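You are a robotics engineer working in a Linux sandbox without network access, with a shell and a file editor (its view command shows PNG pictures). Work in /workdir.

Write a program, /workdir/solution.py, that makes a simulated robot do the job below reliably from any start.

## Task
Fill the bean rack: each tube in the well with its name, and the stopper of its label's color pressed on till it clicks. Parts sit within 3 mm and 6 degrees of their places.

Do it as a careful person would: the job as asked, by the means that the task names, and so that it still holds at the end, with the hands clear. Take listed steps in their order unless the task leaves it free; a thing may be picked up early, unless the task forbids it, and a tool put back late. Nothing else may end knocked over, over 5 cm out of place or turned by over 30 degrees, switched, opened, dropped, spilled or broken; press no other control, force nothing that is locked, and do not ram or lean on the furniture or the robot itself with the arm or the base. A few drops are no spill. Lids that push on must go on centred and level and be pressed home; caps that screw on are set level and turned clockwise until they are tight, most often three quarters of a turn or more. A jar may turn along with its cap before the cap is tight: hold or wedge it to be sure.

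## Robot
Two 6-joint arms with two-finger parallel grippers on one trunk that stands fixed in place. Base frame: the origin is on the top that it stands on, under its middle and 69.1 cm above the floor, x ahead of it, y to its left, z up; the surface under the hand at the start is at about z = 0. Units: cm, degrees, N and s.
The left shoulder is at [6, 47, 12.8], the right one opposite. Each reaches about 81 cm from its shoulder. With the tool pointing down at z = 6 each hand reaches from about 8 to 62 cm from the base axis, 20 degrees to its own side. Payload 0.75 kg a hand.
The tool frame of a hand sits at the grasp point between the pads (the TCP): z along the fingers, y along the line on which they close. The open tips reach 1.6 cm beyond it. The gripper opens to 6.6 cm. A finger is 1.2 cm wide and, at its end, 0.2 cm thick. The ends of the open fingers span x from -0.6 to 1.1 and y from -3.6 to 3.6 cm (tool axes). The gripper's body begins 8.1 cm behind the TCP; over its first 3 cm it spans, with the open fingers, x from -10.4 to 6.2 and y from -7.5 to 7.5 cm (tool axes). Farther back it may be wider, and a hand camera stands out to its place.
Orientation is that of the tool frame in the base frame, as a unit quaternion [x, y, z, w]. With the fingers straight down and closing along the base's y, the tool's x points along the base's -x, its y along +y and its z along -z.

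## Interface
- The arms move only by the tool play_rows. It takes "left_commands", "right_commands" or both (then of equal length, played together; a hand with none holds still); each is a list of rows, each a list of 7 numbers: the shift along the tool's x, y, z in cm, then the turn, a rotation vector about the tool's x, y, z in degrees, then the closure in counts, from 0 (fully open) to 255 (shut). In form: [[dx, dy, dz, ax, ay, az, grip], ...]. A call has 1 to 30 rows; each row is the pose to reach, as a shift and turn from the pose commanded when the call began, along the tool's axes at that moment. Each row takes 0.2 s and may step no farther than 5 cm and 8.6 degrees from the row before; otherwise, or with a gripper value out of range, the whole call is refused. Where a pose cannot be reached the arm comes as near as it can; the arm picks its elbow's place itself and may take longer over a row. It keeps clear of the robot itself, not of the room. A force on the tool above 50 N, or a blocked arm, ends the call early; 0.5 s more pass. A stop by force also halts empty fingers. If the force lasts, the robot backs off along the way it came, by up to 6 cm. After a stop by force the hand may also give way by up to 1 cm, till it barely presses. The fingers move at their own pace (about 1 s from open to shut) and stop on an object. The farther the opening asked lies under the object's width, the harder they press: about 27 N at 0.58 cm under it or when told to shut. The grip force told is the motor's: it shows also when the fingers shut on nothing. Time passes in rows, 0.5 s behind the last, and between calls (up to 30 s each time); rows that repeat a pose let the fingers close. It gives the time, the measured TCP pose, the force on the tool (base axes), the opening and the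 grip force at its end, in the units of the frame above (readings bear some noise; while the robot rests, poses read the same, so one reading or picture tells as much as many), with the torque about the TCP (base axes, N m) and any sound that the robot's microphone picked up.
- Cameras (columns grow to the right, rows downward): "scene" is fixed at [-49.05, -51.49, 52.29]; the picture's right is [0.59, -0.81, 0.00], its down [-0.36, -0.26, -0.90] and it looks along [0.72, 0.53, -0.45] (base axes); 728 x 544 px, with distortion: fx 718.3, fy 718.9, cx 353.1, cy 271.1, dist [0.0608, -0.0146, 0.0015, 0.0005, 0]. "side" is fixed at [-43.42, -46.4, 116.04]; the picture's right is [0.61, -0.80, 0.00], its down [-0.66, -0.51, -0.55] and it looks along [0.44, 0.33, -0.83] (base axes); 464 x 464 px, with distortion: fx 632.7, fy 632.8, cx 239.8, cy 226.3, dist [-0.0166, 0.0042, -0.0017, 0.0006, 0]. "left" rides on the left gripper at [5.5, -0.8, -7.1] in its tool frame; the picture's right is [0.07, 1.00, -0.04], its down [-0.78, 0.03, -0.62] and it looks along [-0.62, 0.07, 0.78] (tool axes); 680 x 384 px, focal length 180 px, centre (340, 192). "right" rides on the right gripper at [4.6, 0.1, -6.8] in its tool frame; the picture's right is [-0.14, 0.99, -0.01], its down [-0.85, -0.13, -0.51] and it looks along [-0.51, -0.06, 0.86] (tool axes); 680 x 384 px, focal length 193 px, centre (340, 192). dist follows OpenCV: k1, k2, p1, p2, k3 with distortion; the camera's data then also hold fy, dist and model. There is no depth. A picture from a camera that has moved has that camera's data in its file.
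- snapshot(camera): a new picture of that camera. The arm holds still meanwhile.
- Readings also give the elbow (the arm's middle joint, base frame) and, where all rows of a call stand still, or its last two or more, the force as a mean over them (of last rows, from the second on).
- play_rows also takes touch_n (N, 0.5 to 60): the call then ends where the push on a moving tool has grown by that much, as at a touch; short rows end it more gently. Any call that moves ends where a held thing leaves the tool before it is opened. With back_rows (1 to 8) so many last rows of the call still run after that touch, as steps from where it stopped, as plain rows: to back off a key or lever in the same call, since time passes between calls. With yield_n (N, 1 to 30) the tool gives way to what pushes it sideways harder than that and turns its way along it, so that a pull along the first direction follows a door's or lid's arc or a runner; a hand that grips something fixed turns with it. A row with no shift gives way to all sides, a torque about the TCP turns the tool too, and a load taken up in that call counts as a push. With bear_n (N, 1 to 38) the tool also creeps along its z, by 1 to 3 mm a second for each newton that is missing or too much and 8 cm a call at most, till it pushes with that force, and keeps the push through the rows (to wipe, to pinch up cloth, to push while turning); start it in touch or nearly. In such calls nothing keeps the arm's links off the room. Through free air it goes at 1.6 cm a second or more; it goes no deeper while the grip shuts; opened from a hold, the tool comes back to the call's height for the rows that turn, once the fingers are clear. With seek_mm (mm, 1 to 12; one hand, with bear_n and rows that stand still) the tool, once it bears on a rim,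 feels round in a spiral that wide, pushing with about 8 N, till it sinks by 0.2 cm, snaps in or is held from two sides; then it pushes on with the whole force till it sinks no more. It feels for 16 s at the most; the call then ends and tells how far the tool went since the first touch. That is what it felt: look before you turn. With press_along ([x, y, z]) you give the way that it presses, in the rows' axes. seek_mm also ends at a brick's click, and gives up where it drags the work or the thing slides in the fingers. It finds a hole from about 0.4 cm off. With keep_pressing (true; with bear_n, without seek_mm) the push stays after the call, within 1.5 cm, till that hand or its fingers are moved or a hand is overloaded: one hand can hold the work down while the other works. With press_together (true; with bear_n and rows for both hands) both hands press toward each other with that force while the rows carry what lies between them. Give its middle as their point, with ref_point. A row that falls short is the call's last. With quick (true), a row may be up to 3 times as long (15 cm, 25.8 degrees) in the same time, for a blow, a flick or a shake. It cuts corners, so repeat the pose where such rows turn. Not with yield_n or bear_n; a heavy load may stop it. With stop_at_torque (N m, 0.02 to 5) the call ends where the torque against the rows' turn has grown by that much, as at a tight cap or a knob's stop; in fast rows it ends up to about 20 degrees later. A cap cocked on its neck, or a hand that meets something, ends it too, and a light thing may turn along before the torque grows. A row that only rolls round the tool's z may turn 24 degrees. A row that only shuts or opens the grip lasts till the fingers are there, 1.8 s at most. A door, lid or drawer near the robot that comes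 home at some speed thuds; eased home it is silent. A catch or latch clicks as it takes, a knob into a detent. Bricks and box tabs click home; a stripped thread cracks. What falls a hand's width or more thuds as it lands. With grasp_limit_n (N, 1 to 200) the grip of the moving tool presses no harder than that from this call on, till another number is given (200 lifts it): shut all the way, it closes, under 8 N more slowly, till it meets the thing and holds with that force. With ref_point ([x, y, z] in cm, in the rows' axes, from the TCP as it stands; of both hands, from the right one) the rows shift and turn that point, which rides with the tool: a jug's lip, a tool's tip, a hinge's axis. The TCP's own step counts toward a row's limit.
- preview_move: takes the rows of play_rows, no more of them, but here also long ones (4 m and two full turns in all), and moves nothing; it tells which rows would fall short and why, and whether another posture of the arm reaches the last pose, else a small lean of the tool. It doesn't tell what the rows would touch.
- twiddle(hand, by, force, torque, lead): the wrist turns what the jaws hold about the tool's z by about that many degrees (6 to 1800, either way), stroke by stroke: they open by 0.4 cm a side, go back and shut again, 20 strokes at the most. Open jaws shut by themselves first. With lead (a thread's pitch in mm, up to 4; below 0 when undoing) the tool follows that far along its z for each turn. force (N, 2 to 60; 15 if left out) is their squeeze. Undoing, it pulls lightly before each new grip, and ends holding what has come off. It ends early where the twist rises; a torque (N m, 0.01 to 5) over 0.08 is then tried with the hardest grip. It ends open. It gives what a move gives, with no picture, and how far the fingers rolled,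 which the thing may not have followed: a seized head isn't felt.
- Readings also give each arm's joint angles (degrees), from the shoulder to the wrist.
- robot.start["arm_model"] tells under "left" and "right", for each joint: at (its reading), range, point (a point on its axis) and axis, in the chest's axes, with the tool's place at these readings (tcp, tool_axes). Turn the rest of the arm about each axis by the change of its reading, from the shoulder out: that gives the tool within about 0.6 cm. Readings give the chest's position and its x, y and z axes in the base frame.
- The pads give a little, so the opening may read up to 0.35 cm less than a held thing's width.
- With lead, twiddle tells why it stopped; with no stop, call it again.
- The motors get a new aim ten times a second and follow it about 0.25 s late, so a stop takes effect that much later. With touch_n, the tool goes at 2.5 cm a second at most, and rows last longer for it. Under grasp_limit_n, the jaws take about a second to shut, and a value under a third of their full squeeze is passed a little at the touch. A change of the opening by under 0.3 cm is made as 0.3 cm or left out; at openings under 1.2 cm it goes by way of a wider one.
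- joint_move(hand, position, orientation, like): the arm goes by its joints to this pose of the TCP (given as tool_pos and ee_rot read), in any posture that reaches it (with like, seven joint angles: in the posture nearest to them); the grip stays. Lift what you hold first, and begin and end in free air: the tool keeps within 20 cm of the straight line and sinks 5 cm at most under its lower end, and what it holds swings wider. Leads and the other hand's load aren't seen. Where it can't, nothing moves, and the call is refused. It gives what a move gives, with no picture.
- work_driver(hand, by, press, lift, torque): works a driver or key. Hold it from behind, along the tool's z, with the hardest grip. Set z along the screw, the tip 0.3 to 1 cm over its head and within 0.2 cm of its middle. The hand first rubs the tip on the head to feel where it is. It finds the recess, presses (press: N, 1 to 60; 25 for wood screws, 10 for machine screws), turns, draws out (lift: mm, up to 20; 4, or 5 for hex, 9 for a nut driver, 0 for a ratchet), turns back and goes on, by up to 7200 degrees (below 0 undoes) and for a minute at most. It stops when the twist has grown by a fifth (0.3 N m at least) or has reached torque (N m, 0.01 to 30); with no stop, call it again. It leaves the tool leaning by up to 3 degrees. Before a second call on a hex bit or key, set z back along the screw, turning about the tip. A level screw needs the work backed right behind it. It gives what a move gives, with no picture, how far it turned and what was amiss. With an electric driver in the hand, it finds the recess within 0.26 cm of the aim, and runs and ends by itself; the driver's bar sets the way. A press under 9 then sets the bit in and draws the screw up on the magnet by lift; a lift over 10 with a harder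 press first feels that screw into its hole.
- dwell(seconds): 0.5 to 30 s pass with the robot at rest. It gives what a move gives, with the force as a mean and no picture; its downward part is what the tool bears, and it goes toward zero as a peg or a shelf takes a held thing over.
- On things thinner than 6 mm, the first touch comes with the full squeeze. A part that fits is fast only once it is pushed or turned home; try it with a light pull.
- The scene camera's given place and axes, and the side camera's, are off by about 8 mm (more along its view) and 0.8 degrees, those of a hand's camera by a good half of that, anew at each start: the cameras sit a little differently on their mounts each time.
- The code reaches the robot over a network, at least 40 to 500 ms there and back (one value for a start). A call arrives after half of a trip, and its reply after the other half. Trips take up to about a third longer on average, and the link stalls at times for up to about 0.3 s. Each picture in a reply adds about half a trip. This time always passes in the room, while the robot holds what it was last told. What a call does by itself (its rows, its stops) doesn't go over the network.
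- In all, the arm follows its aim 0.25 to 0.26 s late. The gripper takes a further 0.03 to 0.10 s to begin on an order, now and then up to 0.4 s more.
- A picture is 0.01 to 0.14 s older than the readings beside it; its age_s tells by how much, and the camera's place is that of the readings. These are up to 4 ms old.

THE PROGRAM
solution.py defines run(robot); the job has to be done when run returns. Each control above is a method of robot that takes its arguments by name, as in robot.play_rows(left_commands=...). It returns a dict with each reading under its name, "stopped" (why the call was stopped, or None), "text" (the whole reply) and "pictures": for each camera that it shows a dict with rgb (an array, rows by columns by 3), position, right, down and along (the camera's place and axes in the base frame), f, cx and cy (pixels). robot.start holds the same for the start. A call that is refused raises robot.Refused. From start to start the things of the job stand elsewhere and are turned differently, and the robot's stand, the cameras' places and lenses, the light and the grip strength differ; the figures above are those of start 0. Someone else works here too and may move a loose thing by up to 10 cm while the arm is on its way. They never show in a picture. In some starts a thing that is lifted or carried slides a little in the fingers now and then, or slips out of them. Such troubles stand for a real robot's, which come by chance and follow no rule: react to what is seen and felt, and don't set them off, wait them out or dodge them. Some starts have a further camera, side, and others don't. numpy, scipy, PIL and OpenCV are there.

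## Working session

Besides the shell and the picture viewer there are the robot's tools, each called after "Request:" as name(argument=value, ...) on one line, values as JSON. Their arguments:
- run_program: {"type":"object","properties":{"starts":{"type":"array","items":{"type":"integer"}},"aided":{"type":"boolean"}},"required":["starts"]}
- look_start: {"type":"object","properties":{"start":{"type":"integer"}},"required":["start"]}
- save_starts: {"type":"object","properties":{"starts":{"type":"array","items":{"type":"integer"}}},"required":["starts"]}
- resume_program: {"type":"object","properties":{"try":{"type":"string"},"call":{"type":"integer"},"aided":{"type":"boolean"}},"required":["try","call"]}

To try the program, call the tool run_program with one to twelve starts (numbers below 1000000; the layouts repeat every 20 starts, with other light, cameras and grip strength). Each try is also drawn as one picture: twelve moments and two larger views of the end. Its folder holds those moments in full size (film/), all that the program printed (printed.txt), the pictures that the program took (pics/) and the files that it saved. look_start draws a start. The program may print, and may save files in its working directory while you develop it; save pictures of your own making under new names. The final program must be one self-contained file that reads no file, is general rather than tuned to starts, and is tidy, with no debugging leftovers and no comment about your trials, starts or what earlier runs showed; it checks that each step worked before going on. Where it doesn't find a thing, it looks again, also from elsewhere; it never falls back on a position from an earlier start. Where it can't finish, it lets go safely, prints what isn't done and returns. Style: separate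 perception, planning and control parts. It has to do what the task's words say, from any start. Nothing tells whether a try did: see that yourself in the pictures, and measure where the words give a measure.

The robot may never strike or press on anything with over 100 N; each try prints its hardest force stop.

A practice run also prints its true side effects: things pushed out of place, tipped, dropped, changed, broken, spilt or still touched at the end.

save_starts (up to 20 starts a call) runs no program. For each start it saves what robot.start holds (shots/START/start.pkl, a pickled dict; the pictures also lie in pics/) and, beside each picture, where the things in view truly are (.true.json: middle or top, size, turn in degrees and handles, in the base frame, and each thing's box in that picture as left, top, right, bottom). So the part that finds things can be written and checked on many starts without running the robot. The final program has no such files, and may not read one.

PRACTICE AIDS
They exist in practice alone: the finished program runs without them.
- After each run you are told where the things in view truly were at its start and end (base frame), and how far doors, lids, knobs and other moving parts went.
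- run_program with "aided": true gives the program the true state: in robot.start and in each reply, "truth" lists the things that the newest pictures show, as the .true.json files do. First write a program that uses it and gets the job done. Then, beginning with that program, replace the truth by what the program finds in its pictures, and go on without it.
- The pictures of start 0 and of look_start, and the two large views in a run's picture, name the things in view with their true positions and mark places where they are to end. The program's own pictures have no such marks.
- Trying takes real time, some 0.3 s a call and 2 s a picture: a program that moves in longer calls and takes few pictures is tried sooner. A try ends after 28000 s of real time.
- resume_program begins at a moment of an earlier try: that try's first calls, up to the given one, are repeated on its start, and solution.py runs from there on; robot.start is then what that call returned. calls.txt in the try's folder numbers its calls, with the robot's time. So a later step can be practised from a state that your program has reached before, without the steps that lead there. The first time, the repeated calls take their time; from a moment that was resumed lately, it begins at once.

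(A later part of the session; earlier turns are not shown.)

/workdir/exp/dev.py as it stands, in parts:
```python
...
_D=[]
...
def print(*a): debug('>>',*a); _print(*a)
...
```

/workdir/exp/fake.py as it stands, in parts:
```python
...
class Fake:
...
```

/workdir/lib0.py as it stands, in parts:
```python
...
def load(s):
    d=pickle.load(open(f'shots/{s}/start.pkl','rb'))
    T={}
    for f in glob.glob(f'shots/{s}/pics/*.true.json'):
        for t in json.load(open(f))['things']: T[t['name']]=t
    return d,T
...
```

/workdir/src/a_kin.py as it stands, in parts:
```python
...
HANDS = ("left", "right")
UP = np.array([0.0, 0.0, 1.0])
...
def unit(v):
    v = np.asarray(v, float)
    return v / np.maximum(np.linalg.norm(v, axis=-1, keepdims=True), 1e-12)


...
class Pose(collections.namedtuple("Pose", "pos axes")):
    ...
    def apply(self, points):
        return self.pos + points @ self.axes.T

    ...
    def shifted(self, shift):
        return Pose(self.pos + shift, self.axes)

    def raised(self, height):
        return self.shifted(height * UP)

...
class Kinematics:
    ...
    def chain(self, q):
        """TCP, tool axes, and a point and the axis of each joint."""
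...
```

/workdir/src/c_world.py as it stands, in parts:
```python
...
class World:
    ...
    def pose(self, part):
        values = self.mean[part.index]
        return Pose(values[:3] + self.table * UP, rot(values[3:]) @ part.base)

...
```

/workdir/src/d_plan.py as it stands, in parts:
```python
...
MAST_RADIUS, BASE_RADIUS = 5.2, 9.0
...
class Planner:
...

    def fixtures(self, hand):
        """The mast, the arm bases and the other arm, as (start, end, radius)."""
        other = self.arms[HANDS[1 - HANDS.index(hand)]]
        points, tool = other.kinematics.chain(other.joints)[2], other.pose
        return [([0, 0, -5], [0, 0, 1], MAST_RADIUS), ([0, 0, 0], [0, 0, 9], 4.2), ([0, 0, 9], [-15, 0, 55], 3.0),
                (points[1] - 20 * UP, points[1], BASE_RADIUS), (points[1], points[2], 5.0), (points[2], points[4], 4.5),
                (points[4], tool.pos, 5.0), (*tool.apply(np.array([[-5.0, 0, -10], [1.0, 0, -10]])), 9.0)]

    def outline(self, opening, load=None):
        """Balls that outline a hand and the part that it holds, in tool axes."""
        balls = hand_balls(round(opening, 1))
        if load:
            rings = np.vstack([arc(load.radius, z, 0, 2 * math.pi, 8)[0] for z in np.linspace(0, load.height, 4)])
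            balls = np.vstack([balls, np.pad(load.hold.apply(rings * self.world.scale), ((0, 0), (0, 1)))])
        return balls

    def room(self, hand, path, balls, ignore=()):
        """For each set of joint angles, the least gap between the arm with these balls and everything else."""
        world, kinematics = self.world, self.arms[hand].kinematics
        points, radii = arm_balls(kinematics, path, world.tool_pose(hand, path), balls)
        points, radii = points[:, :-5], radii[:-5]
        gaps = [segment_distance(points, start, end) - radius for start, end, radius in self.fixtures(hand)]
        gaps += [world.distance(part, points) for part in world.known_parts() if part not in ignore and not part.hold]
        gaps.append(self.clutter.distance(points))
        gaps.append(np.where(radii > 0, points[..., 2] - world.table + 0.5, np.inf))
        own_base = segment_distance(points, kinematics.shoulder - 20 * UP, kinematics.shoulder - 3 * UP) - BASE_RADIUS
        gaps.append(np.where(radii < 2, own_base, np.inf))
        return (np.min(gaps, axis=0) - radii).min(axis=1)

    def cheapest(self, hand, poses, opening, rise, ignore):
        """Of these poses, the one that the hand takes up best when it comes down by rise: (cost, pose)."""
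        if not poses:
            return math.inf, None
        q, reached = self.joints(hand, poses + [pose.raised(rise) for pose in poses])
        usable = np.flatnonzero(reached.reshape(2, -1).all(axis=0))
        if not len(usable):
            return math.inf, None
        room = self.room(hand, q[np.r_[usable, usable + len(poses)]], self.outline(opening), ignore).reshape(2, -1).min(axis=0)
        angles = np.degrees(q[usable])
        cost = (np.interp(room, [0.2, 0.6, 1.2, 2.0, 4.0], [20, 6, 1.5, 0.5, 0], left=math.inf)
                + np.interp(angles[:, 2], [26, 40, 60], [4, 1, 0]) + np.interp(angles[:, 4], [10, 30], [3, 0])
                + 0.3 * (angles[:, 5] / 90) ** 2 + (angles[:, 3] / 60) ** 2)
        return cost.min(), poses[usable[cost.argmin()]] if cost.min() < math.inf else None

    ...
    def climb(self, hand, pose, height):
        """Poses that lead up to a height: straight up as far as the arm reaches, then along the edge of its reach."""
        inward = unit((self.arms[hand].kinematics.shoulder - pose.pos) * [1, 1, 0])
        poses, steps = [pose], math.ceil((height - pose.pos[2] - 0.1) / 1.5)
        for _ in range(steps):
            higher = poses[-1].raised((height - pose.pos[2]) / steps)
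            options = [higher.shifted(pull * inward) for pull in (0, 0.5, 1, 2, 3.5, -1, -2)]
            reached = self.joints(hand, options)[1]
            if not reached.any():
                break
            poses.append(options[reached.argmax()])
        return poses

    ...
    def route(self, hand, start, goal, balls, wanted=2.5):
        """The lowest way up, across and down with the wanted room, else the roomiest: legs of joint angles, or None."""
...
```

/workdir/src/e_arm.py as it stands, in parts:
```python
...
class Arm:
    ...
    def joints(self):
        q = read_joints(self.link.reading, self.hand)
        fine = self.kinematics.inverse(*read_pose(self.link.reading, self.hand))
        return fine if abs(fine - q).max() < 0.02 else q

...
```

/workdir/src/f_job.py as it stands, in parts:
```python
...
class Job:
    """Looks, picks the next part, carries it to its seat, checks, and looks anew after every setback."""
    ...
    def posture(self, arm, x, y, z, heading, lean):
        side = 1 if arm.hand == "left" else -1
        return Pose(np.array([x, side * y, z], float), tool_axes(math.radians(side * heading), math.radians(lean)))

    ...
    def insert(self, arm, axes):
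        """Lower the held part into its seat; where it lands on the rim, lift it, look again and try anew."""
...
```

```bash
cd /workdir && cat src/a_kin.py src/b_see.py
```

```text
import collections
import functools
import itertools
import math

import cv2
import numpy as np
from scipy import linalg, ndimage, optimize
from scipy.spatial.transform import Rotation

HANDS = ("left", "right")
UP = np.array([0.0, 0.0, 1.0])
debug = print  # DEV2


# =============================================================================
# Geometry
# =============================================================================

def unit(v):
    v = np.asarray(v, float)
    return v / np.maximum(np.linalg.norm(v, axis=-1, keepdims=True), 1e-12)


def norm(v):
    return float(np.linalg.norm(v))


def rot(vec):
    """Rotation matrix of a rotation vector (radians)."""
    return cv2.Rodrigues(np.asarray(vec, float).reshape(3, 1))[0]


def rotvec(matrix):
    return Rotation.from_matrix(matrix).as_rotvec()


def wrap(angle):
    return (angle + math.pi) % (2 * math.pi) - math.pi


def tool_axes(heading, lean):
    """Tool axes with a level closing line; the fingers lean from straight down toward the heading."""
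    c, s, cl, sl = math.cos(heading), math.sin(heading), math.cos(lean), math.sin(lean)
    return np.array([[-cl * c, -s, sl * c], [-cl * s, c, sl * s], [-sl, 0.0, -cl]])


def turn_onto(a, b):
    """The least rotation that lays unit vector a on b."""
    axis = np.cross(a, b)
    return rot((unit(axis) if norm(axis) > 1e-9 else np.roll(a, 1)) * math.atan2(norm(axis), a @ b))


class Pose(collections.namedtuple("Pose", "pos axes")):
    """A frame: its origin and, as columns, its axes."""

    def __matmul__(self, other):
        return Pose(self.apply(other.pos), self.axes @ other.axes)

    def apply(self, points):
        return self.pos + points @ self.axes.T

    def inverse(self):
        return Pose(-self.pos @ self.axes, self.axes.T)

    def shifted(self, shift):
        return Pose(self.pos + shift, self.axes)

    def raised(self, height):
        return self.shifted(height * UP)

    def toward(self, other, share):
        return Pose(self.pos + share * (other.pos - self.pos), self.axes @ rot(share * rotvec(self.axes.T @ other.axes)))


def stacked(poses):
    return Pose(*map(np.array, zip(*poses)))


class Kinematics:
    """One arm: waist, shoulder, elbow and a spherical wrist. Angles are in radians; arguments may be stacks."""

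    MOVING = [0, 1, 3, 4, 5, 6]

    def __init__(self, model, chest):
        self.limits = np.radians(model["range"])[self.MOVING]
        self.set_joints(np.array(model["tcp"]) + chest, Rotation.from_matrix(np.transpose(model["tool_axes"])).as_matrix(),
                        np.array(model["point"])[self.MOVING] + chest, unit(np.array(model["axis"])[self.MOVING]))
        tcp, tool, points, axes = self.chain(-np.radians(model["at"])[self.MOVING])
        points[2:, :2] = tcp[:2] = points[2, 0], points[1, 1]
        self.set_joints(tcp, np.round(tool), points, np.round(axes))
        self.shoulder, upper = points[1], points[2] - points[1]
        self.upper, self.upper_bend = norm(upper), math.atan2(upper[0], upper[2])
        self.fore, self.hand = norm(points[4] - points[2]), norm(tcp - points[4])

    def set_joints(self, tcp, tool, points, axes):
        self.links, self.tool, self.axes = np.diff(np.vstack([np.zeros(3), points, tcp]), axis=0), tool, axes
        self.crosses = np.cross(np.eye(3), axes[:, None])

    def turns(self, q):
        angles, crosses = q[..., None, None], self.crosses[:q.shape[-1]]
        return np.eye(3) + np.sin(angles) * crosses + (1 - np.cos(angles)) * (crosses @ crosses)

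    def chain(self, q):
        """TCP, tool axes, and a point and the axis of each joint."""
        turns, turn, place = self.turns(q), np.eye(3), self.links[0]
        points, axes = np.empty(q.shape + (3,)), np.empty(q.shape + (3,))
        for i in range(6):
            turn = turn @ turns[..., i, :, :]
            points[..., i, :], axes[..., i, :] = place, turn @ self.axes[i]
            place = place + turn @ self.links[i + 1]
        return place, turn @ self.tool, points, axes

    def forward(self, q):
        return Pose(*self.chain(q)[:2])

    def jacobian(self, q):
        """Shift (cm) and turn of the tool for each joint's turn, in base axes."""
        tcp, _, points, axes = self.chain(q)
        return np.vstack([np.cross(axes, tcp - points).T, axes.T])

    def levers(self, q):
        """The lever (cm) with which the hand's weight turns each joint."""
        tcp, _, points, axes = self.chain(q)
        weight = (0.75 * points[..., 4, :] + 0.25 * tcp)[..., None, :] - points
        return weight[..., 0] * axes[..., 1] - weight[..., 1] * axes[..., 0]

    def inverse(self, pos, axes):
        """Elbow-up joint angles for a tool pose; not a number where it is out of reach."""
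        dx, dy, dz = np.moveaxis(pos - self.hand * axes[..., 2] - self.shoulder, -1, 0)
        out, signs = np.hypot(dx, dy), self.axes.sum(axis=1)
        cosine = (out * out + dz * dz - self.upper ** 2 - self.fore ** 2) / (2 * self.upper * self.fore)
        bend = np.arccos(np.where(abs(cosine) < 1, cosine, np.nan))
        upper = np.arctan2(out, dz) - np.arctan2(self.fore * np.sin(bend), self.upper + self.fore * cosine)
        arm = np.stack([np.arctan2(dy, dx), upper - self.upper_bend, bend + self.upper_bend], -1) * signs[:3]
        waist, shoulder, elbow = np.moveaxis(self.turns(arm), -3, 0)
        rest = np.moveaxis((waist @ shoulder @ elbow).swapaxes(-1, -2) @ axes @ self.tool.T, (-2, -1), (0, 1))
        wrist = [np.arctan2(rest[1, 2], rest[0, 2]), np.arccos(np.clip(rest[2, 2], -1, 1)), np.arctan2(rest[2, 1], -rest[2, 0])]
        return np.concatenate([arm, np.stack(wrist, -1) * signs[3:]], -1)


def read_pose(reading, hand):
    return Pose(np.array(reading[hand + "_tool_pos"], float), Rotation.from_quat(reading[hand + "_ee_rot"]).as_matrix())


def read_joints(reading, hand):
    return np.radians(reading[hand + "_joint angles"])[Kinematics.MOVING]
from a_kin import *  # DEV

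# =============================================================================
# The parts, in cm at their usual size; the width and the height scale are measured
# =============================================================================

NAMES = ("JAVA", "DECAF", "KENYA", "PERU")
COLOURS = ("blue", "yellow", "red", "green")

TUBE_RADIUS, TUBE_HEIGHT = 1.75, 8.8
BAND_RADIUS, BAND_LOW, BAND_HIGH = 1.69, 3.45, 5.9
RIM_RADIUS, RIM_WIDTH = 1.66, 0.22
CAP_RADIUS, CAP_LOW, CAP_HIGH, CAP_TOP = 1.93, 0.75, 2.28, 2.4
PLUG_RADIUS, PLUG_DEPTH = 1.5, 0.8
RACK_HALF = np.array([12.5, 4.5])
RACK_HEIGHT, WELL_FLOOR = 3.2, 0.58
WELL_ALONG, WELL_ACROSS, WELL_RADIUS = np.array([-9.0, -3.0, 3.0, 9.0]), 1.4, 1.85
CARD_ACROSS, CARD_HALF = -2.72, np.array([2.72, 1.24])

# One finger of the shut gripper in tool axes: its hull, and three straight edges (point, direction, stretch).
FINGER_HULL = np.array([[0.8, 0, 1.6], [0.8, 0.2, 1.6], [-0.2, 0, 1.6], [2.7, 2.5, -4.7], [2.7, 0.5, -4.7],
                        [2.9, 2.7, -6.2], [2.9, 0.5, -6.2], [-3.6, 0.7, -8.0], [-3.6, 2.7, -8.0],
                        [1.5, 0.7, -8.0], [1.5, 2.7, -8.0]])
FINGER_EDGES = (([0.778, 0.0, 1.6], [-1.0, 0.0, 0.0], (0.2, 0.8)),
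                ([-0.198, 0.0, 1.6], [-0.361, 0.1, -1.0], (0.3, 3.0)),
                ([0.778, 0.17, 1.6], [-0.204, -0.437, 1.0], (-2.5, -0.3)))


@functools.lru_cache(maxsize=64)
def hand_balls(opening):
    """Balls (x, y, z, radius) in tool axes that outline the fingers, the gripper's body and the wrist."""
    balls = [(5.3, y, -7.0, 1.0) for y in (-0.8, 0.8)] + [(0, 0, z, 5.0) for z in (-15, -20)]
    for back, side in itertools.product((0, 1.2, 2.4, 3.6, 4.9, 6.3, 7.8), (-1, 1)):
        xs = np.linspace(-0.2 - 0.36 * back, 0.8 + 0.28 * back, 3)
        ys = opening / 2 + np.array([0.1 * back, min(0.25 + 0.39 * back, 2.7)])
        balls += [(x, side * y, 1.6 - back, 0.0) for x in xs for y in ys]
    balls += [(x, y, -9.6, 1.5) for x in np.linspace(-8.9, 4.7, 8) for y in np.linspace(-6, 6, 7)]
    return np.array(balls)


def arm_balls(kinematics, q, tool, balls):
    """Middles and radii, in the base frame, of these balls on the tool, then of the forearm and the upper arm."""
    joints = kinematics.chain(q)[2][..., [4, 2, 1], :]
    shares = np.vstack([np.linspace([1, 0, 0], [0, 1, 0], 8), np.linspace([0, 1, 0], [0, 0, 1], 7)[1:]])
    on_tool = tool.pos[..., None, :] + balls[:, :3] @ tool.axes.swapaxes(-1, -2)
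    return np.concatenate([on_tool, shares @ joints], axis=-2), np.r_[balls[:, 3], [4.2] * 7, [5.0] * 7]


# =============================================================================
# Perception: single pictures
# =============================================================================

def sample(image, uv):
    """Image values at sub-pixel places of any array shape."""
    flat = np.nan_to_num(uv.reshape(-1, 2)).astype(np.float32)
    padded = np.zeros((-(-max(len(flat), 1) // 1024) * 1024, 2), np.float32)
    padded[:len(flat)] = flat
    out = cv2.remap(image, padded.reshape(-1, 1024, 2), None, cv2.INTER_LINEAR, borderMode=cv2.BORDER_REPLICATE)
    return out.reshape((len(padded),) + image.shape[2:])[:len(flat)].reshape(uv.shape[:-1] + image.shape[2:])


def disc(radius):
    size = 2 * int(radius) + 1
    return cv2.getStructuringElement(cv2.MORPH_ELLIPSE, (size, size))


def peak(score, offsets):
    """Sub-sample place and height of the highest score in each row; 0 high where it lies at an end."""
    best = score.argmax(axis=1)
    k, rows = np.clip(best, 1, len(offsets) - 2), np.arange(len(score))
    a, b, c = score[rows, k - 1], score[rows, k], score[rows, k + 1]
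    fine = np.clip(0.5 * (c - a) / np.maximum(2 * b - a - c, 1e-9), -0.5, 0.5)
    return offsets[k] + fine * (offsets[1] - offsets[0]), np.where(best == k, b, 0.0)


class View:
    """A picture as a pinhole camera. Its told pose is corrected by a shift and a turn about the pivot."""

    def __init__(self, name, picture):
        self.name = name
        self.focal = np.array([picture["f"], picture.get("fy", picture["f"])], float)
        self.centre = np.array([picture["cx"], picture["cy"]], float) - 0.5
        rgb = np.ascontiguousarray(picture["rgb"], np.uint8)
        self.size = np.array(rgb.shape[1::-1])
        if picture.get("dist") is not None:
            lens = np.array([[self.focal[0], 0, self.centre[0]], [0, self.focal[1], self.centre[1]], [0, 0, 1]])
            maps = cv2.initUndistortRectifyMap(lens, np.array(picture["dist"], float), None, lens,
                                               rgb.shape[1::-1], cv2.CV_32FC1)
            rgb = cv2.remap(rgb, *maps, cv2.INTER_CUBIC, borderMode=cv2.BORDER_REPLICATE)
        self.sharp = rgb
        self.rgb = cv2.GaussianBlur(rgb.astype(np.float32), (0, 0), 0.6)
        self.told_pos = np.array(picture["position"], float)
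        self.told_axes = Rotation.from_matrix(np.array([picture[k] for k in ("right", "down", "along")]).T).as_matrix()
        self.pos, self.axes, self.pivot = self.told_pos, self.told_axes, self.told_pos
        self.error, self.jitter, self.joints = np.zeros(6), np.zeros(6), None
        self.clear = np.ones(rgb.shape[:2], np.uint8)
        self.table = np.array([170.0, 125.0, 85.0])

    def correct(self, error):
        turn = rot(error[3:])
        self.error = error
        self.pos = self.pivot + error[:3] + turn @ (self.told_pos - self.pivot)
        self.axes = turn @ self.told_axes

    def project(self, points):
        local = (points - self.pos) @ self.axes
        return local[..., :2] / np.maximum(local[..., 2:], 1e-3) * self.focal + self.centre

    def rays(self, uv):
        flat = (uv - self.centre) / self.focal
        return unit(np.concatenate([flat, np.ones_like(flat[..., :1])], axis=-1) @ self.axes.T)

    def on_level(self, uv, z):
        rays = self.rays(uv)
        return self.pos + rays * (z - self.pos[2]) / np.minimum(rays[..., 2:], -1e-3)

    def shows(self, uv, border=2):
        """Whether these pixels lie in the picture and clear of the robot."""
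        inside = ((uv >= border) & (uv <= self.size - 1 - border)).all(axis=-1)
        index = np.where(inside[..., None], uv + 0.5, 0).astype(int)
        return inside & (self.clear[index[..., 1], index[..., 0]] > 0)

    def cover(self, middles, radii):
        """Leave out the pixels behind these balls."""
        ways = middles - self.pos
        depths = ways @ self.axes[:, 2]
        ahead = depths > 0.35 * np.linalg.norm(ways, axis=1)
        sizes = np.maximum(radii, 0.6) * self.focal[0] / np.maximum(depths, 1)
        for uv, size in zip(self.project(middles)[ahead], sizes[ahead]):
            cv2.circle(self.clear, (round(uv[0]), round(uv[1])), round(size), 0, -1)

    def learn_table(self):
        """Take the table's colour as the most usual one over the work area."""
        grid = np.stack(np.meshgrid(np.arange(5, 60, 1.0), np.arange(-38, 38, 1.0), [0.0]), -1).reshape(-1, 3)
        uv = self.project(grid)
        colours = sample(self.rgb, uv[self.shows(uv)])
        if len(colours) > 50:
            self.table = np.median(colours[colours[:, 0] >= 0.65 * np.percentile(colours[:, 0], 85)], axis=0)

    def bare_table(self):
        """Pixels that show nothing but the table."""
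        logs = np.log(cv2.GaussianBlur(self.rgb, (0, 0), 0.8) + 6) - np.log(self.table + 6).astype(np.float32)
        warm, rich, lit = logs[..., 0] - logs[..., 1], logs[..., 1] - logs[..., 2], logs.mean(axis=-1)
        rough = cv2.morphologyEx(lit, cv2.MORPH_GRADIENT, disc(1))
        alike = (np.hypot(warm / 0.1, rich / 0.16) < 1) & (lit > -0.45) & (lit < 0.45) & (rough < 0.16)
        return cv2.morphologyEx(alike.astype(np.uint8), cv2.MORPH_OPEN, disc(2)) & self.clear

    def tint(self, colour, rgb):
        """How strongly pixels have one of the four colours: 0 not at all, about 1 on a label."""
        def strength(values):
            logs = np.log(values + 6.0)
            warm, rich = logs[..., 0] - logs[..., 1], logs[..., 1] - logs[..., 2]
            if colour == "red":
                return (warm - 0.5 * abs(rich - 0.25) - 0.4) / 0.4
            if colour == "yellow":
                return (np.minimum(rich, 1.5) - abs(warm - 0.25) - 0.4) / 0.45
            if colour == "green":
                return (np.minimum(np.minimum(rich, 0.5 * rich), 0.3) - warm - 0.1) / 0.35
            return (0.1 - 0.5 * np.maximum(warm, -0.5) - rich) / 0.35

        return np.maximum(strength(rgb) - max(0.0, strength(self.table) + 0.1), 0)


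def probes(kind, middles, axis, eye):
    """Points that should show a part's colour, groups of points that should not, and points that should be dark.

    The middles are those of the coloured drum; the last result is its least breadth as seen.
    """
    sight = unit(eye - middles)
    side = unit(np.cross(axis, sight))
    front = np.cross(side, axis)
    end_on, side_on = (sight * axis).sum(axis=-1, keepdims=True), (sight * front).sum(axis=-1, keepdims=True)
    if kind == "stopper":
        breadth = CAP_RADIUS * abs(end_on) + (CAP_TOP - CAP_LOW) / 2 * side_on
        frame = np.stack([CAP_RADIUS * side, breadth * np.cross(sight, side), sight], axis=1)
        inside = arc(0.6, 0, 0, 2 * math.pi, 6)[0]
        outside = arc(1.45, 0, 0, 2 * math.pi, 8)[0].reshape(2, 2, 2, 3).transpose(1, 0, 2, 3).reshape(2, 4, 3)
        dark = np.zeros((0, 3))
    else:
        breadth = (BAND_HIGH - BAND_LOW) / 2 * side_on
        frame = np.stack([front, side, np.broadcast_to(axis, side.shape)], axis=1)
        inside = np.vstack([arc(BAND_RADIUS, height, -1.2, 1.2, 3)[0] for height in (-0.75, 0, 0.75)])
        outside = np.array([arc(BAND_RADIUS, height, -1, 1, 2)[0] for height in (-2.3, 2.1)] + [[[0, -2.6, 0], [0, 2.6, 0]]])
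        dark = np.vstack([arc(BAND_RADIUS, height, -1, 1, 2)[0] for height in (-2.9, -3.7)])
    return [middles[:, None] + points.reshape(-1, 3) @ frame for points in (inside, outside, dark)], len(outside), 2 * breadth[:, 0]


def arc(radius, height, first, last, count):
    """Points on a level arc, with its directions."""
    angles = first + (last - first) * (np.arange(count) + 0.5) / count
    c, s = np.cos(angles), np.sin(angles)
    return np.c_[radius * c, radius * s, np.full(count, height)], np.c_[-s, c, 0 * c] * np.sign(last - first)


def line(start, end, count, trim=0.12):
    """Points on a straight edge, with its directions."""
    start, end = np.asarray(start, float), np.asarray(end, float)
    steps = np.linspace(trim, 1 - trim, count)[:, None]
    return start + steps * (end - start), np.tile(unit(end - start), (count, 1))


def drum_edges(eye, radius, low, high, lid):
    """Outline of an upright drum (with lid) or of its wall alone, counter-clockwise as the eye sees it."""
    facing, away = math.atan2(eye[1], eye[0]), math.hypot(eye[0], eye[1])
    if away <= 1.05 * radius:
        return [arc(radius, high, 0, 2 * math.pi, 28)] if lid else []
    half = math.acos(radius / away)
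    ends = [radius * np.array([math.cos(a), math.sin(a), 0]) for a in (facing - half, facing + half)]
    edges = [arc(radius, low, facing - half, facing + half, 12),
             line(ends[1] + low * UP, ends[1] + high * UP, 3, 0.25),
             line(ends[0] + high * UP, ends[0] + low * UP, 3, 0.25)]
    if lid and eye[2] > high:
        return edges + [arc(radius, high, facing + half, facing - half + 2 * math.pi, 14)]
    return edges + [arc(radius, high, facing + 0.9 * half, facing - 0.9 * half, 10)]


def rack_edges(eye):
    corners = np.array([[-1, -1], [1, -1], [1, 1], [-1, 1], [-1, -1]])
    cards, block = [], []
    for a, b in zip(corners, corners[1:]):
        long_side = a[1] == b[1]
        for along in WELL_ALONG:
            middle = np.array([along, CARD_ACROSS])
            cards.append(line([*(middle + a * CARD_HALF), RACK_HEIGHT], [*(middle + b * CARD_HALF), RACK_HEIGHT],
                              4 if long_side else 3, 0.18))
        outward = (a + b) / 2
        level = 0.0 if eye[:2] @ outward > RACK_HALF @ abs(outward) else RACK_HEIGHT
        block.append(line([*(a * RACK_HALF), level], [*(b * RACK_HALF), level], 20 if long_side else 9, 0.05))
    return {"card": cards, "block": block}


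def pierces(eye, points, low, high, radius=None, ends=(0, 1)):
    """Whether the lines from the eye to the points meet a box, or an upright drum within it."""
    way = points - eye + 1e-9
    first, second = (low - eye) / way, (high - eye) / way
    enter, leave = np.minimum(first, second).max(axis=-1), np.maximum(first, second).min(axis=-1)
    if radius:
        square = (way[..., :2] ** 2).sum(axis=-1)
        nearest = -(way[..., :2] @ eye[:2]) / square
        chord = np.sqrt(np.maximum(nearest ** 2 - (eye[:2] @ eye[:2] - radius ** 2) / square, 0))
        enter, leave = np.maximum(enter, nearest - chord), np.minimum(leave, nearest + chord)
    return np.maximum(enter, ends[0]) < np.minimum(leave, ends[1])


def stopper_edges(eye):
    """The joint outline of a stopper's head and plug."""
    drums, edges = [(CAP_RADIUS, CAP_LOW, CAP_HIGH), (PLUG_RADIUS, 0.1, CAP_LOW)], []
    for (radius, low, high), (other, *levels) in zip(drums, drums[::-1]):
        flip = np.array([1, -1, -1]) if eye[2] < low else np.ones(3)
        outline = drum_edges(eye * flip, radius, *sorted((low * flip[2], high * flip[2])), True)
        points, directions = (np.vstack(column) * flip for column in zip(*outline))
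        free = ~pierces(eye, points, [-9, -9, levels[0] - 0.05], [9, 9, levels[1] + 0.05], other + 0.1, (0, 2))
        edges.append((points[free], directions[free]))
    return edges


def model_edges(kind, eye):
    """The edges that a part shows to an eye in its own frame, by the sort of edge."""
    if kind == "rack":
        groups = rack_edges(eye)
    elif kind == "stopper":
        groups = {"paint": stopper_edges(eye)}
    else:
        groups = {"paint": drum_edges(eye, BAND_RADIUS, BAND_LOW, BAND_HIGH, False),
                  "rim": [arc(RIM_RADIUS, TUBE_HEIGHT, 0, 2 * math.pi, 28)] if eye[2] > TUBE_HEIGHT else []}
    return {sort: [np.vstack(column) for column in zip(*edges)] for sort, edges in groups.items() if edges}


def edge_scores(view, sort, colour, uv, normals, offsets, width):
    """How much the picture looks like this sort of edge, at offsets along each outward normal."""
    def at(shift):
        return sample(view.rgb, uv[:, None] + (offsets + np.reshape(shift, (-1, 1)))[..., None] * normals[:, None])

    if sort == "rim":
        gap = np.maximum(width, 1.6)
        inner, outer, *middle = (np.log(at(s) + 20.0) @ [-0.6, 0, 1] for s in (-gap, gap, -0.3 * width, 0.0, 0.3 * width))
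        return 2.2 * (np.mean(middle, axis=0) - np.maximum(inner, outer))
    step = (at(0.6) - at(-0.6)) / view.table.max()
    inner, outer = at(-1.6), at(1.6)
    if sort == "paint":
        within, beyond = view.tint(colour, inner), view.tint(colour, at(2.2))
        gate = np.clip(3 * (within - 1.8 * beyond - 0.15), 0, 1)
        return 1.5 * np.linalg.norm(step, axis=-1) * gate
    contrast = np.log((outer.mean(axis=-1) + 8) / (inner.mean(axis=-1) + 8))
    sign = -1.0 if sort == "card" else 1.0
    return np.maximum(sign * step.mean(axis=-1), 0) * np.clip(6 * (sign * contrast - 0.2), 0, 1) * 1.5


def fit_mount(views, opening):
    """Where a hand's camera truly sits: the shift that lays the finger edges on their image.

    The views are given in tool axes. Fingers stay dark in all of them while the room changes.
    """
    view = views[0]
    image = np.mean([v.rgb.max(axis=2) for v in views], axis=0)
    points, directions = [], []
    for side in (-1, 1):
        for start, direction, stretch in FINGER_EDGES:
            steps = np.linspace(*stretch, 8)[:, None]
            points.append((np.add(start, [0, opening / 2, 0]) + steps * direction) * [1, side, 1])
            directions.append(np.tile(np.multiply(direction, [side, 1, side]), (8, 1)))
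    points, directions = np.vstack(points), np.vstack(directions)

    def outline(shift):
        uv = view.project(points - shift)
        along = unit(view.project(points + 0.01 * directions - shift) - uv)
        return uv, along[..., ::-1] * [-1, 1]

    steps = np.arange(-1.8, 1.81, 0.1)
    shifts = np.stack(np.meshgrid(steps[7:-7], steps[7:-7], steps), -1).reshape(-1, 1, 3) @ view.axes.T
    uv, normals = outline(shifts)
    soft = np.log(cv2.GaussianBlur(image, (0, 0), 1.5) + 15)
    shift = shifts[(sample(soft, uv + 2 * normals) - sample(soft, uv - 2 * normals)).mean(axis=1).argmax(), 0]
    for reach in (5, 3):
        uv, normals = outline(shift)
        offsets = np.arange(-reach, reach + 0.1, 0.5)
        spots = uv[:, None] + offsets[:, None] * normals[:, None]
        found, height = peak(sample(image, spots + normals[:, None]) - sample(image, spots - normals[:, None]), offsets)
        seen = uv + found[:, None] * normals
        shift = optimize.least_squares(lambda s: np.r_[((outline(s)[0] - seen) * normals).sum(1) * (height > 8), s / 3],
                                       shift, loss="cauchy", f_scale=0.7).x
    return shift


def finger_mask(view, opening):
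    """Pixels that the fingers leave clear, for a view in tool axes."""
    mask = np.ones(view.size[::-1], np.uint8)
    pairs = np.array(list(itertools.combinations(FINGER_HULL + [0, opening / 2, 0], 2)))
    steps = np.linspace(0, 1, 12)[:, None, None]
    cloud = (pairs[:, 0] * steps + pairs[:, 1] * (1 - steps)).reshape(-1, 3)
    for side in (-1, 1):
        points = cloud * [1, side, 1]
        points = points[(points - view.pos) @ view.axes[:, 2] > 0.3]
        cv2.fillConvexPoly(mask, cv2.convexHull(view.project(points).astype(np.int32)), 0)
    return cv2.erode(mask, disc(3))


def level_grid(xs, ys, z):
    return np.stack(np.meshgrid(xs, ys, [z], indexing="ij"), -1)[:, :, 0]


def rack_template(yaw, scale, cell):
    """Paleness of the rack's top with a strip of table around it, where that holds, and where the cards are."""
    steps = np.arange(-round(15.6 / cell) * 3 - 1, round(15.6 / cell) * 3 + 2) * cell / 3
    local = (level_grid(steps, steps, 0) @ rot([0, 0, yaw]))[..., :2] / scale
    along, across = abs(abs(abs(local[..., 0]) - 6) - 3), local[..., 1]
    beyond = (abs(local) - RACK_HALF).max(axis=-1)
    cards = (along < CARD_HALF[0]) & (abs(across - CARD_ACROSS) < CARD_HALF[1])
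    image = np.where(beyond < 0, -0.7, 0.0)
    image[np.hypot(along, across - WELL_ACROSS) < WELL_RADIUS] = -0.8
    image[cards] = 0.5
    return [cv2.resize(a.astype(np.float32), None, fx=1 / 3, fy=1 / 3, interpolation=cv2.INTER_AREA)
            for a in (image, beyond < 1.2, cards)]


def spot_rack(view, level, middle, reach, yaws, scales, cell=0.5):
    """Best match of the rack in a bird's-eye copy of the picture: (score, x, y, yaw, scale)."""
    margin = round(15.6 / cell)
    xs, ys = (m + np.arange(-round(r / cell) - margin, round(r / cell) + margin + 1) * cell
              for m, r in zip(middle, reach))
    fine = [np.linspace(a[0] - cell / 3, a[-1] + cell / 3, 3 * len(a)) for a in (xs, ys)]
    uv = view.project(level_grid(*fine, level))
    pale = np.log((sample(view.rgb, uv) + 8) / (view.table + 8)) @ [0.1, 0.3, 0.6]
    pale = cv2.morphologyEx(np.clip(pale, -0.8, 0.6), cv2.MORPH_CLOSE, disc(1))
    image, shown = (cv2.resize(a.astype(np.float32), (len(ys), len(xs)), interpolation=cv2.INTER_AREA)
                    for a in (pale, view.shows(uv)))
    shown = (shown > 0.99).astype(np.float32)
    best = (-1.0, middle[0], middle[1], yaws[0], 1.0)
    for yaw, scale in itertools.product(yaws, scales):
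        model, mask, cards = rack_template(yaw, scale, cell)
        n, si, sii, sm, smm, sim = (cv2.matchTemplate(shown * image ** i, mask * model ** m, cv2.TM_CCORR)
                                    for i, m in ((0, 0), (1, 0), (2, 0), (0, 1), (0, 2), (1, 1)))
        n = np.maximum(n, 1)
        score = (sim - si * sm / n) / np.sqrt(np.maximum((sii - si * si / n) * (smm - sm * sm / n), 1.0))
        card_area, card_sum = (cv2.matchTemplate(a, cards, cv2.TM_CCORR) for a in (shown, shown * image))
        score *= np.interp(n / mask.sum(), [0.2, 0.4, 0.9], [0, 0.8, 1])
        score *= np.interp(card_sum / np.maximum(card_area, 0.3 * cards.sum()), [-0.05, 0.12], [0.4, 1])
        i, j = np.unravel_index(score.argmax(), score.shape)
        best = max(best, (float(score[i, j]), xs[i + margin], ys[j + margin], yaw, scale))
    return best


@functools.lru_cache(maxsize=None)
def word_image(word, size):
    """A word in plain capitals that fills an image of this size."""
    page = np.zeros((160, 700), np.uint8)
    cv2.putText(page, word, (20, 120), cv2.FONT_HERSHEY_SIMPLEX, 4, 255, 14, cv2.LINE_AA)
    x, y, w, h = cv2.boundingRect(page)
    return cv2.resize(page[y:y + h, x:x + w].astype(np.float32) / 255, size, interpolation=cv2.INTER_AREA)


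def word_scores(ink, widths, heights):
    """How well each name matches somewhere in an upright image of ink."""
    scores = np.full(len(NAMES), -1.0)
    for (i, word), width, height in itertools.product(enumerate(NAMES), widths, heights):
        model = cv2.GaussianBlur(np.pad(word_image(word, (width, height)), 3), (0, 0), 1.2)
        model -= 0.7 * cv2.GaussianBlur(model, (0, 0), 5)
        scores[i] = max(scores[i], cv2.matchTemplate(ink, model, cv2.TM_CCOEFF_NORMED).max())
    return scores
```

```bash
cd /workdir && cat exp/fake.py exp/dev.py exp/rec.py mk.sh mkdev.sh lib0.py; ls runs
```

```text
import sys,time; sys.path.insert(0,'/workdir')
from lib0 import *
import solution as S
from solution import *
from builtins import print
class Fake:
    Refused=ValueError
    def __init__(s,st):
        s.start=st; s.r={k:v for k,v in st.items() if k!='pictures'}; s.K={c:Kinematics(st['arm_model'][c],np.array([0,0,12.8])) for c in HANDS}; s.n=0
    def snapshot(s,camera): return {'pictures':{camera:None}}
def test(n):
    st,T=load(n); T={**load((n+20)%40)[1],**T}
    if 'bean rack' not in T: return
    f=Fake(st); j=Job(f); w=j.world; S._D.clear(); t=time.time()
    def mk(a):
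        def send(cmds,**o):
            prev=a.kinematics.forward(a.command)
            for q in cmds:
                p=a.kinematics.forward(q); assert norm(p.pos-prev.pos)<4.95 and np.degrees(norm(rotvec(prev.axes.T@p.axes)))<8.5,(norm(p.pos-prev.pos),np.degrees(norm(rotvec(prev.axes.T@p.axes)))); prev=p
            a.command=cmds[-1]; h=a.hand; p=a.kinematics.forward(a.aim); r=j.link.reading=dict(j.link.reading); f.n+=1
            r['t']+=0.2*len(cmds)+0.8; r[h+'_tool_pos']=p.pos; r[h+'_ee_rot']=Rotation.from_matrix(p.axes).as_quat(); r[h+'_joint angles']=np.insert(np.degrees(a.aim),2,0)
            r[h+'_opening']=max(a.opening_asked,3.45*w.scale[0])
        a.send=send; a.bear_down=lambda F:F[-1]>20
    for a in j.arms.values(): mk(a)
    def take_in(shots):
        if j.names: return True
        S.debug('shots',len(shots)); R=T['bean rack']; w.mean[:3]=w.prior[:3]=R['foot_top_z'][0],R['size'][0]/25,R['size'][2]/3.2
        for p in w.parts:
            t=T[S._tname(p)]; w.put(p,Pose(np.r_[t['centre'][:2],w.table],rot([0,0,np.radians(t['yaw'])])),[.1]*6)
        C=j.clutter; g=level_grid(C.XS,C.YS,0); H=np.where((g[...,0]>68)|(abs(g[...,1])>54)|(g[...,0]<-9),25.5,0)
        for nme,t in T.items():
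            if nme.split()[-1] in('soap','pail','pitcher','tin','tray'):
                H=np.maximum(H,(np.linalg.norm(g[...,:2]-t['centre'][:2],axis=-1)<t['size'][0]/2+1.2)*(25.5 if t['centre'][0]>44 and 'tray' not in nme else min(25.5,t['size'][2]+3)))
        C.set_heights(H*C.off_robot); j.names=dict(zip(COLOURS,NAMES)); j.wells=dict(zip(NAMES,np.random.RandomState(n).permutation(4))); return True
    j.take_in=take_in; j.look=lambda *a,**k:None; j.MOST_SETBACKS=2; j.MOST_STEPS=20; S.print=S.debug
    j.work(); o=[]
    for l in S._D:
        x=l.split()
        if 'cost' in x: o.append(f"{x[1][0]}{x[2][0].upper()}{x[6]}:{x[4]}"+('' if x[7]=='None' else '*'))
        elif x[0] not in('grip','in','down'): o.append('['+l.strip().replace('route room','rr')+']')
    print(n,len(j.undone()),f.n,round(j.link.reading['t']),'%.0fs'%(time.time()-t),*o,flush=True); return j
if __name__=='__main__':
    for n in sys.argv[1:]: test(int(n))
import time, traceback
np.set_printoptions(precision=2,suppress=True,linewidth=170)
_D=[]
def debug(*a): _D.append(' '.join(map(str,a)))
_print=print
def print(*a): debug('>>',*a); _print(*a)
def _tname(p): return 'bean rack' if p.kind=='rack' else p.colour+' stopper' if p.kind=='stopper' else dict(zip(COLOURS,NAMES))[p.colour].lower()+' bean tube'
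def _report(s,arm,wanted,missed):
    T={t['name']:t for n,k,r in s.link.robot.log[-2:] for t in r.get('truth') or []}; o=[]
    for p in wanted+[arm.part]*bool(arm.part):
        t=T.get(_tname(p)); f=[m for m in s.tracker.found if m.view.name in HANDS]
        o+=[p.kind,'%d/%d'%s.world.support(f,p)]+([s.world.point(p,[0,0,p.height/2])-t['centre']]+(['tilt %.0f|%s'%(s.world.tilt(p),t.get('tilt'))] if p.kind!='rack' else []) if t else [])
    debug('   look',len(s.link.robot.log)-1,*o,'missed' if missed else '',*missed)
Job.report=_report
_run=run
def run(robot):
    robot=Rec(robot); t=time.time()
    try: _run(robot)
    except Exception: debug(traceback.format_exc()); raise
    finally: robot.save(); debug('real',round(time.time()-t),'cpu',round(time.process_time())); open('debug.txt','w').write('\n'.join(_D)+'\n')

import pickle, time
class Rec:
    def __init__(s, robot):
        s.r=robot; s.start=robot.start; s.Refused=robot.Refused; s.log=[('start',{},s.strip(robot.start))]
    def strip(s,r):
        r=dict(r); r['pictures']={c:{k:v for k,v in p.items() if k!='rgb'} for c,p in (r.get('pictures') or {}).items()}; return r
    def __getattr__(s,n):
        def f(**k):
            try: r=getattr(s.r,n)(**k)
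            except s.Refused as e:
                s.log.append((n,k,{'refused':str(e)})); raise
            s.log.append((n,k,s.strip(r))); return r
        return f
    def note(s,**k): s.log[-1][2].setdefault('notes',{}).update(k)
    def save(s): pickle.dump(s.log,open('log.pkl','wb'))
#!/bin/bash
# usage: mk.sh files...
cd /workdir; python - "$@" <<'P'
import sys
out=[]
for f in sys.argv[1:]:
    out.append(''.join(l for l in open(f) if not l.rstrip().endswith('# DEV')).strip('\n'))
open('solution.py','w').write('\n\n\n'.join(out)+'\n')
P
python -m py_compile solution.py && wc -l solution.py
#!/bin/bash
cd /workdir; ./mk.sh src/a_kin.py src/b_see.py src/c_world.py src/c2_find.py src/d_plan.py src/e_arm.py src/f_job.py exp/rec.py exp/dev.py "$@"
import pickle, json, glob, numpy as np, cv2
def load(s):
    d=pickle.load(open(f'shots/{s}/start.pkl','rb'))
    T={}
    for f in glob.glob(f'shots/{s}/pics/*.true.json'):
        for t in json.load(open(f))['things']: T[t['name']]=t
    return d,T
def save(n,rgb): cv2.imwrite(n,rgb[...,::-1] if rgb.ndim==3 else rgb)
def grid(ims,c):
    h=max(i.shape[0] for i in ims); w=max(i.shape[1] for i in ims)
    r=(len(ims)+c-1)//c
    o=np.zeros((r*h,c*w,3),np.uint8)
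    for k,i in enumerate(ims):
        if i.ndim==2: i=np.dstack([i]*3)
        o[k//c*h:k//c*h+i.shape[0],k%c*w:k%c*w+i.shape[1]]=i
    return o
def loadrun(d):
    log=pickle.load(open(d+'/log.pkl','rb'))
    return log
def rgb_of(d,i,c): return cv2.imread(f'{d}/pics/{i:03d}_{c}.png')[...,::-1].copy()
def loadrun(d,pics=True):
    log=pickle.load(open(d+'/log.pkl','rb'))
    if pics:
        fs={}
        for f in sorted(glob.glob(d+'/pics/*.png'),key=lambda f:int(f.split('/')[-1].split('_')[0])): fs.setdefault(f.split('_')[-1][:-4],[]).append(f)
        for n,k,r in log:
            for c,p in (r.get('pictures') or {}).items():
                p['file']=fs[c].pop(0); p['rgb']=cv2.imread(p['file'])[...,::-1].copy()
    return log
import sys; sys.path.insert(0,'/workdir/src')
np.set_printoptions(precision=3,suppress=True,linewidth=170)
002_start0
004_start0
004_start1
004_start13
004_start2
004_start25
004_start4
004_start6
004_start9
005_start0
006_start0
007_start0
```

```bash
cd /workdir && export OPENBLAS_NUM_THREADS=1 && python - <<'P'
import re
s=open('src/d_plan.py').read()
s=s.replace('''    def fixtures(self, hand):
        """The mast, the arm bases and the other arm, as (start, end, radius)."""
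        other = self.arms[HANDS[1 - HANDS.index(hand)]]
        points, tool = other.kinematics.chain(other.joints)[2], other.pose
        return [([0, 0, -5], [0, 0, 1], MAST_RADIUS), ([0, 0, 0], [0, 0, 9], 4.2), ([0, 0, 9], [-15, 0, 55], 3.0),
                (points[1] - 20 * UP, points[1], BASE_RADIUS), (points[1], points[2], 5.0), (points[2], points[4], 4.5),
                (points[4], tool.pos, 5.0), (*tool.apply(np.array([[-5.0, 0, -10], [1.0, 0, -10]])), 9.0)]
''','''    def fixtures(self, hand, alone):
        """The mast, the other arm's base and, unless it will have made way, that arm, as (start, end, radius)."""
        other = self.arms[HANDS[1 - HANDS.index(hand)]]
        points, tool = other.kinematics.chain(other.joints)[2], other.pose
        fixed = [([0, 0, -5], [0, 0, 1], MAST_RADIUS), ([0, 0, 0], [0, 0, 9], 4.2), ([0, 0, 9], [-15, 0, 55], 3.0),
                 (points[1] - 20 * UP, points[1], BASE_RADIUS)]
        arm = [(points[1], points[2], 5.0), (points[2], points[4], 4.5), (points[4], tool.pos, 5.0),
               (*tool.apply(np.array([[-5.0, 0, -10], [1.0, 0, -10]])), 9.0)]
        return fixed if alone else fixed + arm
''')
s=s.replace("def room(self, hand, path, balls, ignore=()):","def room(self, hand, path, balls, ignore=(), alone=False):")
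s=s.replace("in self.fixtures(hand)]","in self.fixtures(hand, alone)]")
s=s.replace("""        room = self.room(hand, q[np.r_[usable, usable + len(poses)]], self.outline(opening), ignore).reshape(2, -1).min(axis=0)
""","""        room = self.room(hand, q[np.r_[usable, usable + len(poses)]], self.outline(opening), ignore, alone=True)
        room = room.reshape(2, -1).min(axis=0)
""")
open('src/d_plan.py','w').write(s)
P
./mkdev.sh && timeout 300 python exp/fake.py 7 15 14; python - <<'P'
from lib0 import *
for n in range(40):
    d,T=load(n); print(n,d['left_tool_pos'],d['right_tool_pos'])
P
```

```text
1950 solution.py
7 0 178 390 5s [shots 14] tR0:0.0 tR10:0.2 tL20:2.0 tL0:4.6* tR0:0.3 sR0:0.2 sR10:0.8 sR10:0.8 sL20:1.6
15 0 166 364 5s [shots 14] tL30:2.8 tR40:4.8 tR0:0.2 tR0:0.3 sR0:1.5 sR0:1.0 sR0:0.3 sL10:0.3
14 8 0 0 0s [rr 0.2] [Looking again, as the right hand finds no free way.] [rr 0.2] [Looking again, as the right hand finds no free way.]
0 [34.6, 7.0, 24.7] [34.32, -23.76, 21.9]
1 [32.55, 13.69, 24.42] [36.52, -20.01, 21.53]
2 [34.9, 4.82, 23.12] [40.54, -33.2, 21.1]
3 [33.43, 11.31, 21.51] [29.07, -20.26, 31.1]
4 [33.26, 11.64, 20.88] [31.32, -16.26, 24.6]
5 [28.02, 6.8, 26.43] [29.8, -18.98, 28.7]
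6 [33.03, 12.61, 25.86] [32.59, -13.34, 26.14]
7 [33.65, 10.59, 20.87] [28.28, -21.3, 32.01]
8 [33.2, 11.84, 20.86] [31.79, -15.17, 20.97]
9 [30.48, 17.93, 27.14] [34.09, -8.65, 23.98]
10 [40.28, 31.39, 21.22] [34.16, -7.98, 23.33]
11 [32.45, 14.04, 27.18] [33.33, -10.99, 21.51]
12 [33.83, 9.8, 20.84] [30.42, -17.92, 23.67]
13 [35.04, 3.3, 21.04] [29.15, -19.94, 27.73]
14 [32.49, 26.41, 29.11] [34.65, -5.74, 20.78]
15 [34.46, 7.19, 21.03] [33.71, -24.79, 26.3]
16 [34.11, 8.84, 21.2] [31.01, -16.71, 25.45]
17 [33.89, 9.55, 21.31] [36.31, -20.39, 21.43]
18 [33.54, 10.96, 21.58] [33.62, -24.74, 21.75]
19 [39.4, 46.86, 20.12] [27.38, -31.71, 33.91]
20 [34.57, 6.77, 21.65] [28.32, -21.22, 28.36]
21 [34.27, 8.27, 23.91] [31.72, -15.32, 21.54]
22 [34.78, 5.01, 20.89] [30.48, -17.89, 27.04]
23 [33.13, 12.17, 21.5] [34.07, -24.22, 25.77]
24 [32.65, 13.47, 26.74] [26.96, -10.06, 26.43]
25 [34.11, 8.93, 23.21] [36.5, -20.12, 21.01]
26 [32.5, 13.76, 21.01] [34.8, -23.09, 24.45]
27 [34.57, 6.78, 20.84] [35.33, -22.18, 23.17]
28 [31.66, 15.72, 27.11] [31.59, -15.64, 20.99]
29 [39.34, 26.02, 20.98] [33.98, -8.94, 20.9]
30 [28.36, 21.19, 29.53] [34.51, -6.0, 21.05]
31 [35.76, 21.58, 21.62] [33.88, -8.93, 21.45]
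32 [32.85, 12.89, 20.89] [29.8, -19.1, 28.18]
33 [34.04, 8.98, 21.09] [29.66, -19.22, 30.43]
34 [33.07, 25.58, 23.97] [28.69, -0.76, 20.79]
35 [34.27, 7.99, 21.05] [29.26, -19.92, 29.89]
36 [33.11, 12.4, 26.31] [32.35, -13.68, 21.31]
37 [33.03, 12.25, 21.39] [30.62, -17.56, 28.46]
38 [33.94, 9.55, 21.54] [29.53, -19.47, 29.23]
39 [39.41, 46.87, 20.13] [26.58, -32.4, 32.44]
```

```bash
cd /workdir && export OPENBLAS_NUM_THREADS=1 && cat > tmp/d14.py <<'P'
import sys; sys.path.insert(0,'/workdir/exp'); sys.path.insert(0,'/workdir')
from fake import *
for n in range(40):
    st,T=load(n); f=Fake(st); j=Job(f); o=[]
    for h,a in j.arms.items():
        g=j.posture(a,*j.PARK); S._D.clear()
        l=j.planner.route(h,a.pose,g,j.planner.outline(6.6)); o+=[h,l is not None,*S._D]
        if l is None:
            print(np.degrees(a.joints),st[h+'_ee_rot'])
            r=j.planner.climb(h,a.pose,42); print([p.pos for p in r]); print(j.planner.room(h,j.planner.joints(h,r)[0],j.planner.outline(6.6)))
    print(n,*o)
P
timeout 200 python tmp/d14.py
```

```text
0 left True right True
1 left True right True
2 left True right True
3 left True right True
4 left True right True
5 left True right True
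6 left True right True
7 left True right True
8 left True right True
9 left True right True
10 left True right True
11 left True right True
12 left True right True
13 left True right True
[ 55.19  33.07  45.29   0.09 103.11  54.64] [-0.005, 1.0, -0.01, -0.008]
[array([34.65, -5.74, 20.78]), array([34.65, -5.74, 22.19]), array([34.65, -5.74, 23.61]), array([34.65, -5.74, 25.02]), array([34.08, -6.56, 26.44]), array([33.51, -7.38, 27.85]), array([32.94, -8.2 , 29.27]), array([31.8 , -9.85, 30.68]), array([ 31.51, -10.26,  32.1 ]), array([ 30.37, -11.9 ,  33.51]), array([ 29.23, -13.54,  34.93]), array([ 27.24, -16.42,  36.34]), array([ 26.09, -18.06,  37.76])]
[-0.5  -0.5  -0.5  -1.44 -0.73 -0.13  0.35  2.55  2.    3.94  5.56  8.65  9.79]
14 left True right False    route room 0.2
15 left True right True
16 left True right True
17 left True right True
18 left True right True
19 left True right True
20 left True right True
21 left True right True
[ 55.57  35.43  40.95   0.01 105.02  55.11] [0.004, 1.0, 0.01, -0.007]
[array([34.78,  5.01, 20.89]), array([34.78,  5.01, 22.3 ]), array([34.78,  5.01, 23.7 ]), array([34.21,  5.83, 25.11]), array([33.65,  6.66, 26.52]), array([33.08,  7.48, 27.93]), array([32.52,  8.31, 29.33]), array([31.95,  9.13, 30.74]), array([30.82, 10.78, 32.15]), array([30.26, 11.61, 33.56]), array([29.13, 13.26, 34.96]), array([27.15, 16.15, 36.37]), array([25.17, 19.03, 37.78])]
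[-0.5  -0.71 -1.6  -0.81 -0.5   0.47  0.96  1.34  3.41  3.65  5.32  8.48 10.6 ]
22 left False    route room 0.2 right True
23 left True right True
24 left True right True
25 left True right True
26 left True right True
27 left True right True
28 left True right True
29 left True right True
30 left True right True
31 left True right True
32 left True right True
33 left True right True
[ 63.84  37.71  37.09   0.06 106.64  63.4 ] [-0.004, 1.0, -0.011, -0.006]
[array([28.69, -0.76, 20.79]), array([28.69, -0.76, 22.2 ]), array([28.47, -1.21, 23.62]), array([28.03, -2.11, 25.03]), array([27.59, -3.  , 26.45]), array([27.15, -3.9 , 27.86]), array([26.71, -4.8 , 29.27]), array([26.27, -5.7 , 30.69]), array([25.39, -7.49, 32.1 ]), array([24.95, -8.39, 33.52]), array([ 24.06, -10.19,  34.93]), array([ 22.52, -13.33,  36.34]), array([ 20.98, -16.47,  37.76])]
[-0.95 -1.66 -1.76 -0.96 -0.5   0.32  0.82  1.22  3.33  3.57  5.27  8.5  10.58]
34 left True right False    route room 0.2
35 left True right True
36 left True right True
37 left True right True
38 left True right True
39 left True right True
```

```bash
cd /workdir && export OPENBLAS_NUM_THREADS=1 && python - <<'P'
s=open('src/d_plan.py').read()
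s=s.replace('''        """Poses that lead up to a height: straight up as far as the arm reaches, then along the edge of its reach."""
        inward = unit((self.arms[hand].kinematics.shoulder - pose.pos) * [1, 1, 0])
        poses, steps = [pose], math.ceil((height - pose.pos[2] - 0.1) / 1.5)
        for _ in range(steps):
            higher = poses[-1].raised((height - pose.pos[2]) / steps)
            options = [higher.shifted(pull * inward) for pull in (0, 0.5, 1, 2, 3.5, -1, -2)]
            reached = self.joints(hand, options)[1]
''','''        """Poses that lead up to a height: straight up past the parts, then drawing in rather than stretching the arm."""
        inward = unit((self.arms[hand].kinematics.shoulder - pose.pos) * [1, 1, 0])
        poses, steps = [pose], math.ceil((height - pose.pos[2] - 0.1) / 1.5)
        for _ in range(steps):
            higher = poses[-1].raised((height - pose.pos[2]) / steps)
            options = [higher.shifted(pull * inward) for pull in (0, 0.5, 1, 2, 3.5, -1, -2)]
            q, reached = self.joints(hand, options + poses[-1:])
            reached = reached[:-1] & ((higher.pos[2] < 19) | (q[:-1, 2] > min(q[-1, 2], 0.8)))
''')
open('src/d_plan.py','w').write(s)
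P
./mkdev.sh; timeout 200 python tmp/d14.py | grep -v "left True right True"; timeout 100 python exp/fake.py 14 0
```

```text
1951 solution.py
14 0 166 365 5s [shots 14] tL0:0.0 tL10:1.0 tL0:0.2 tR-15:1.6 sR10:0.3 sR-15:4.8 [rr 1.51] sL0:0.6 sL10:0.7
0 0 166 376 5s [shots 14] tL30:3.4 tL20:2.9 tR0:0.2 tR10:1.3 sR-15:0.5 sR0:0.2 sL10:0.7 sL10:1.3
```

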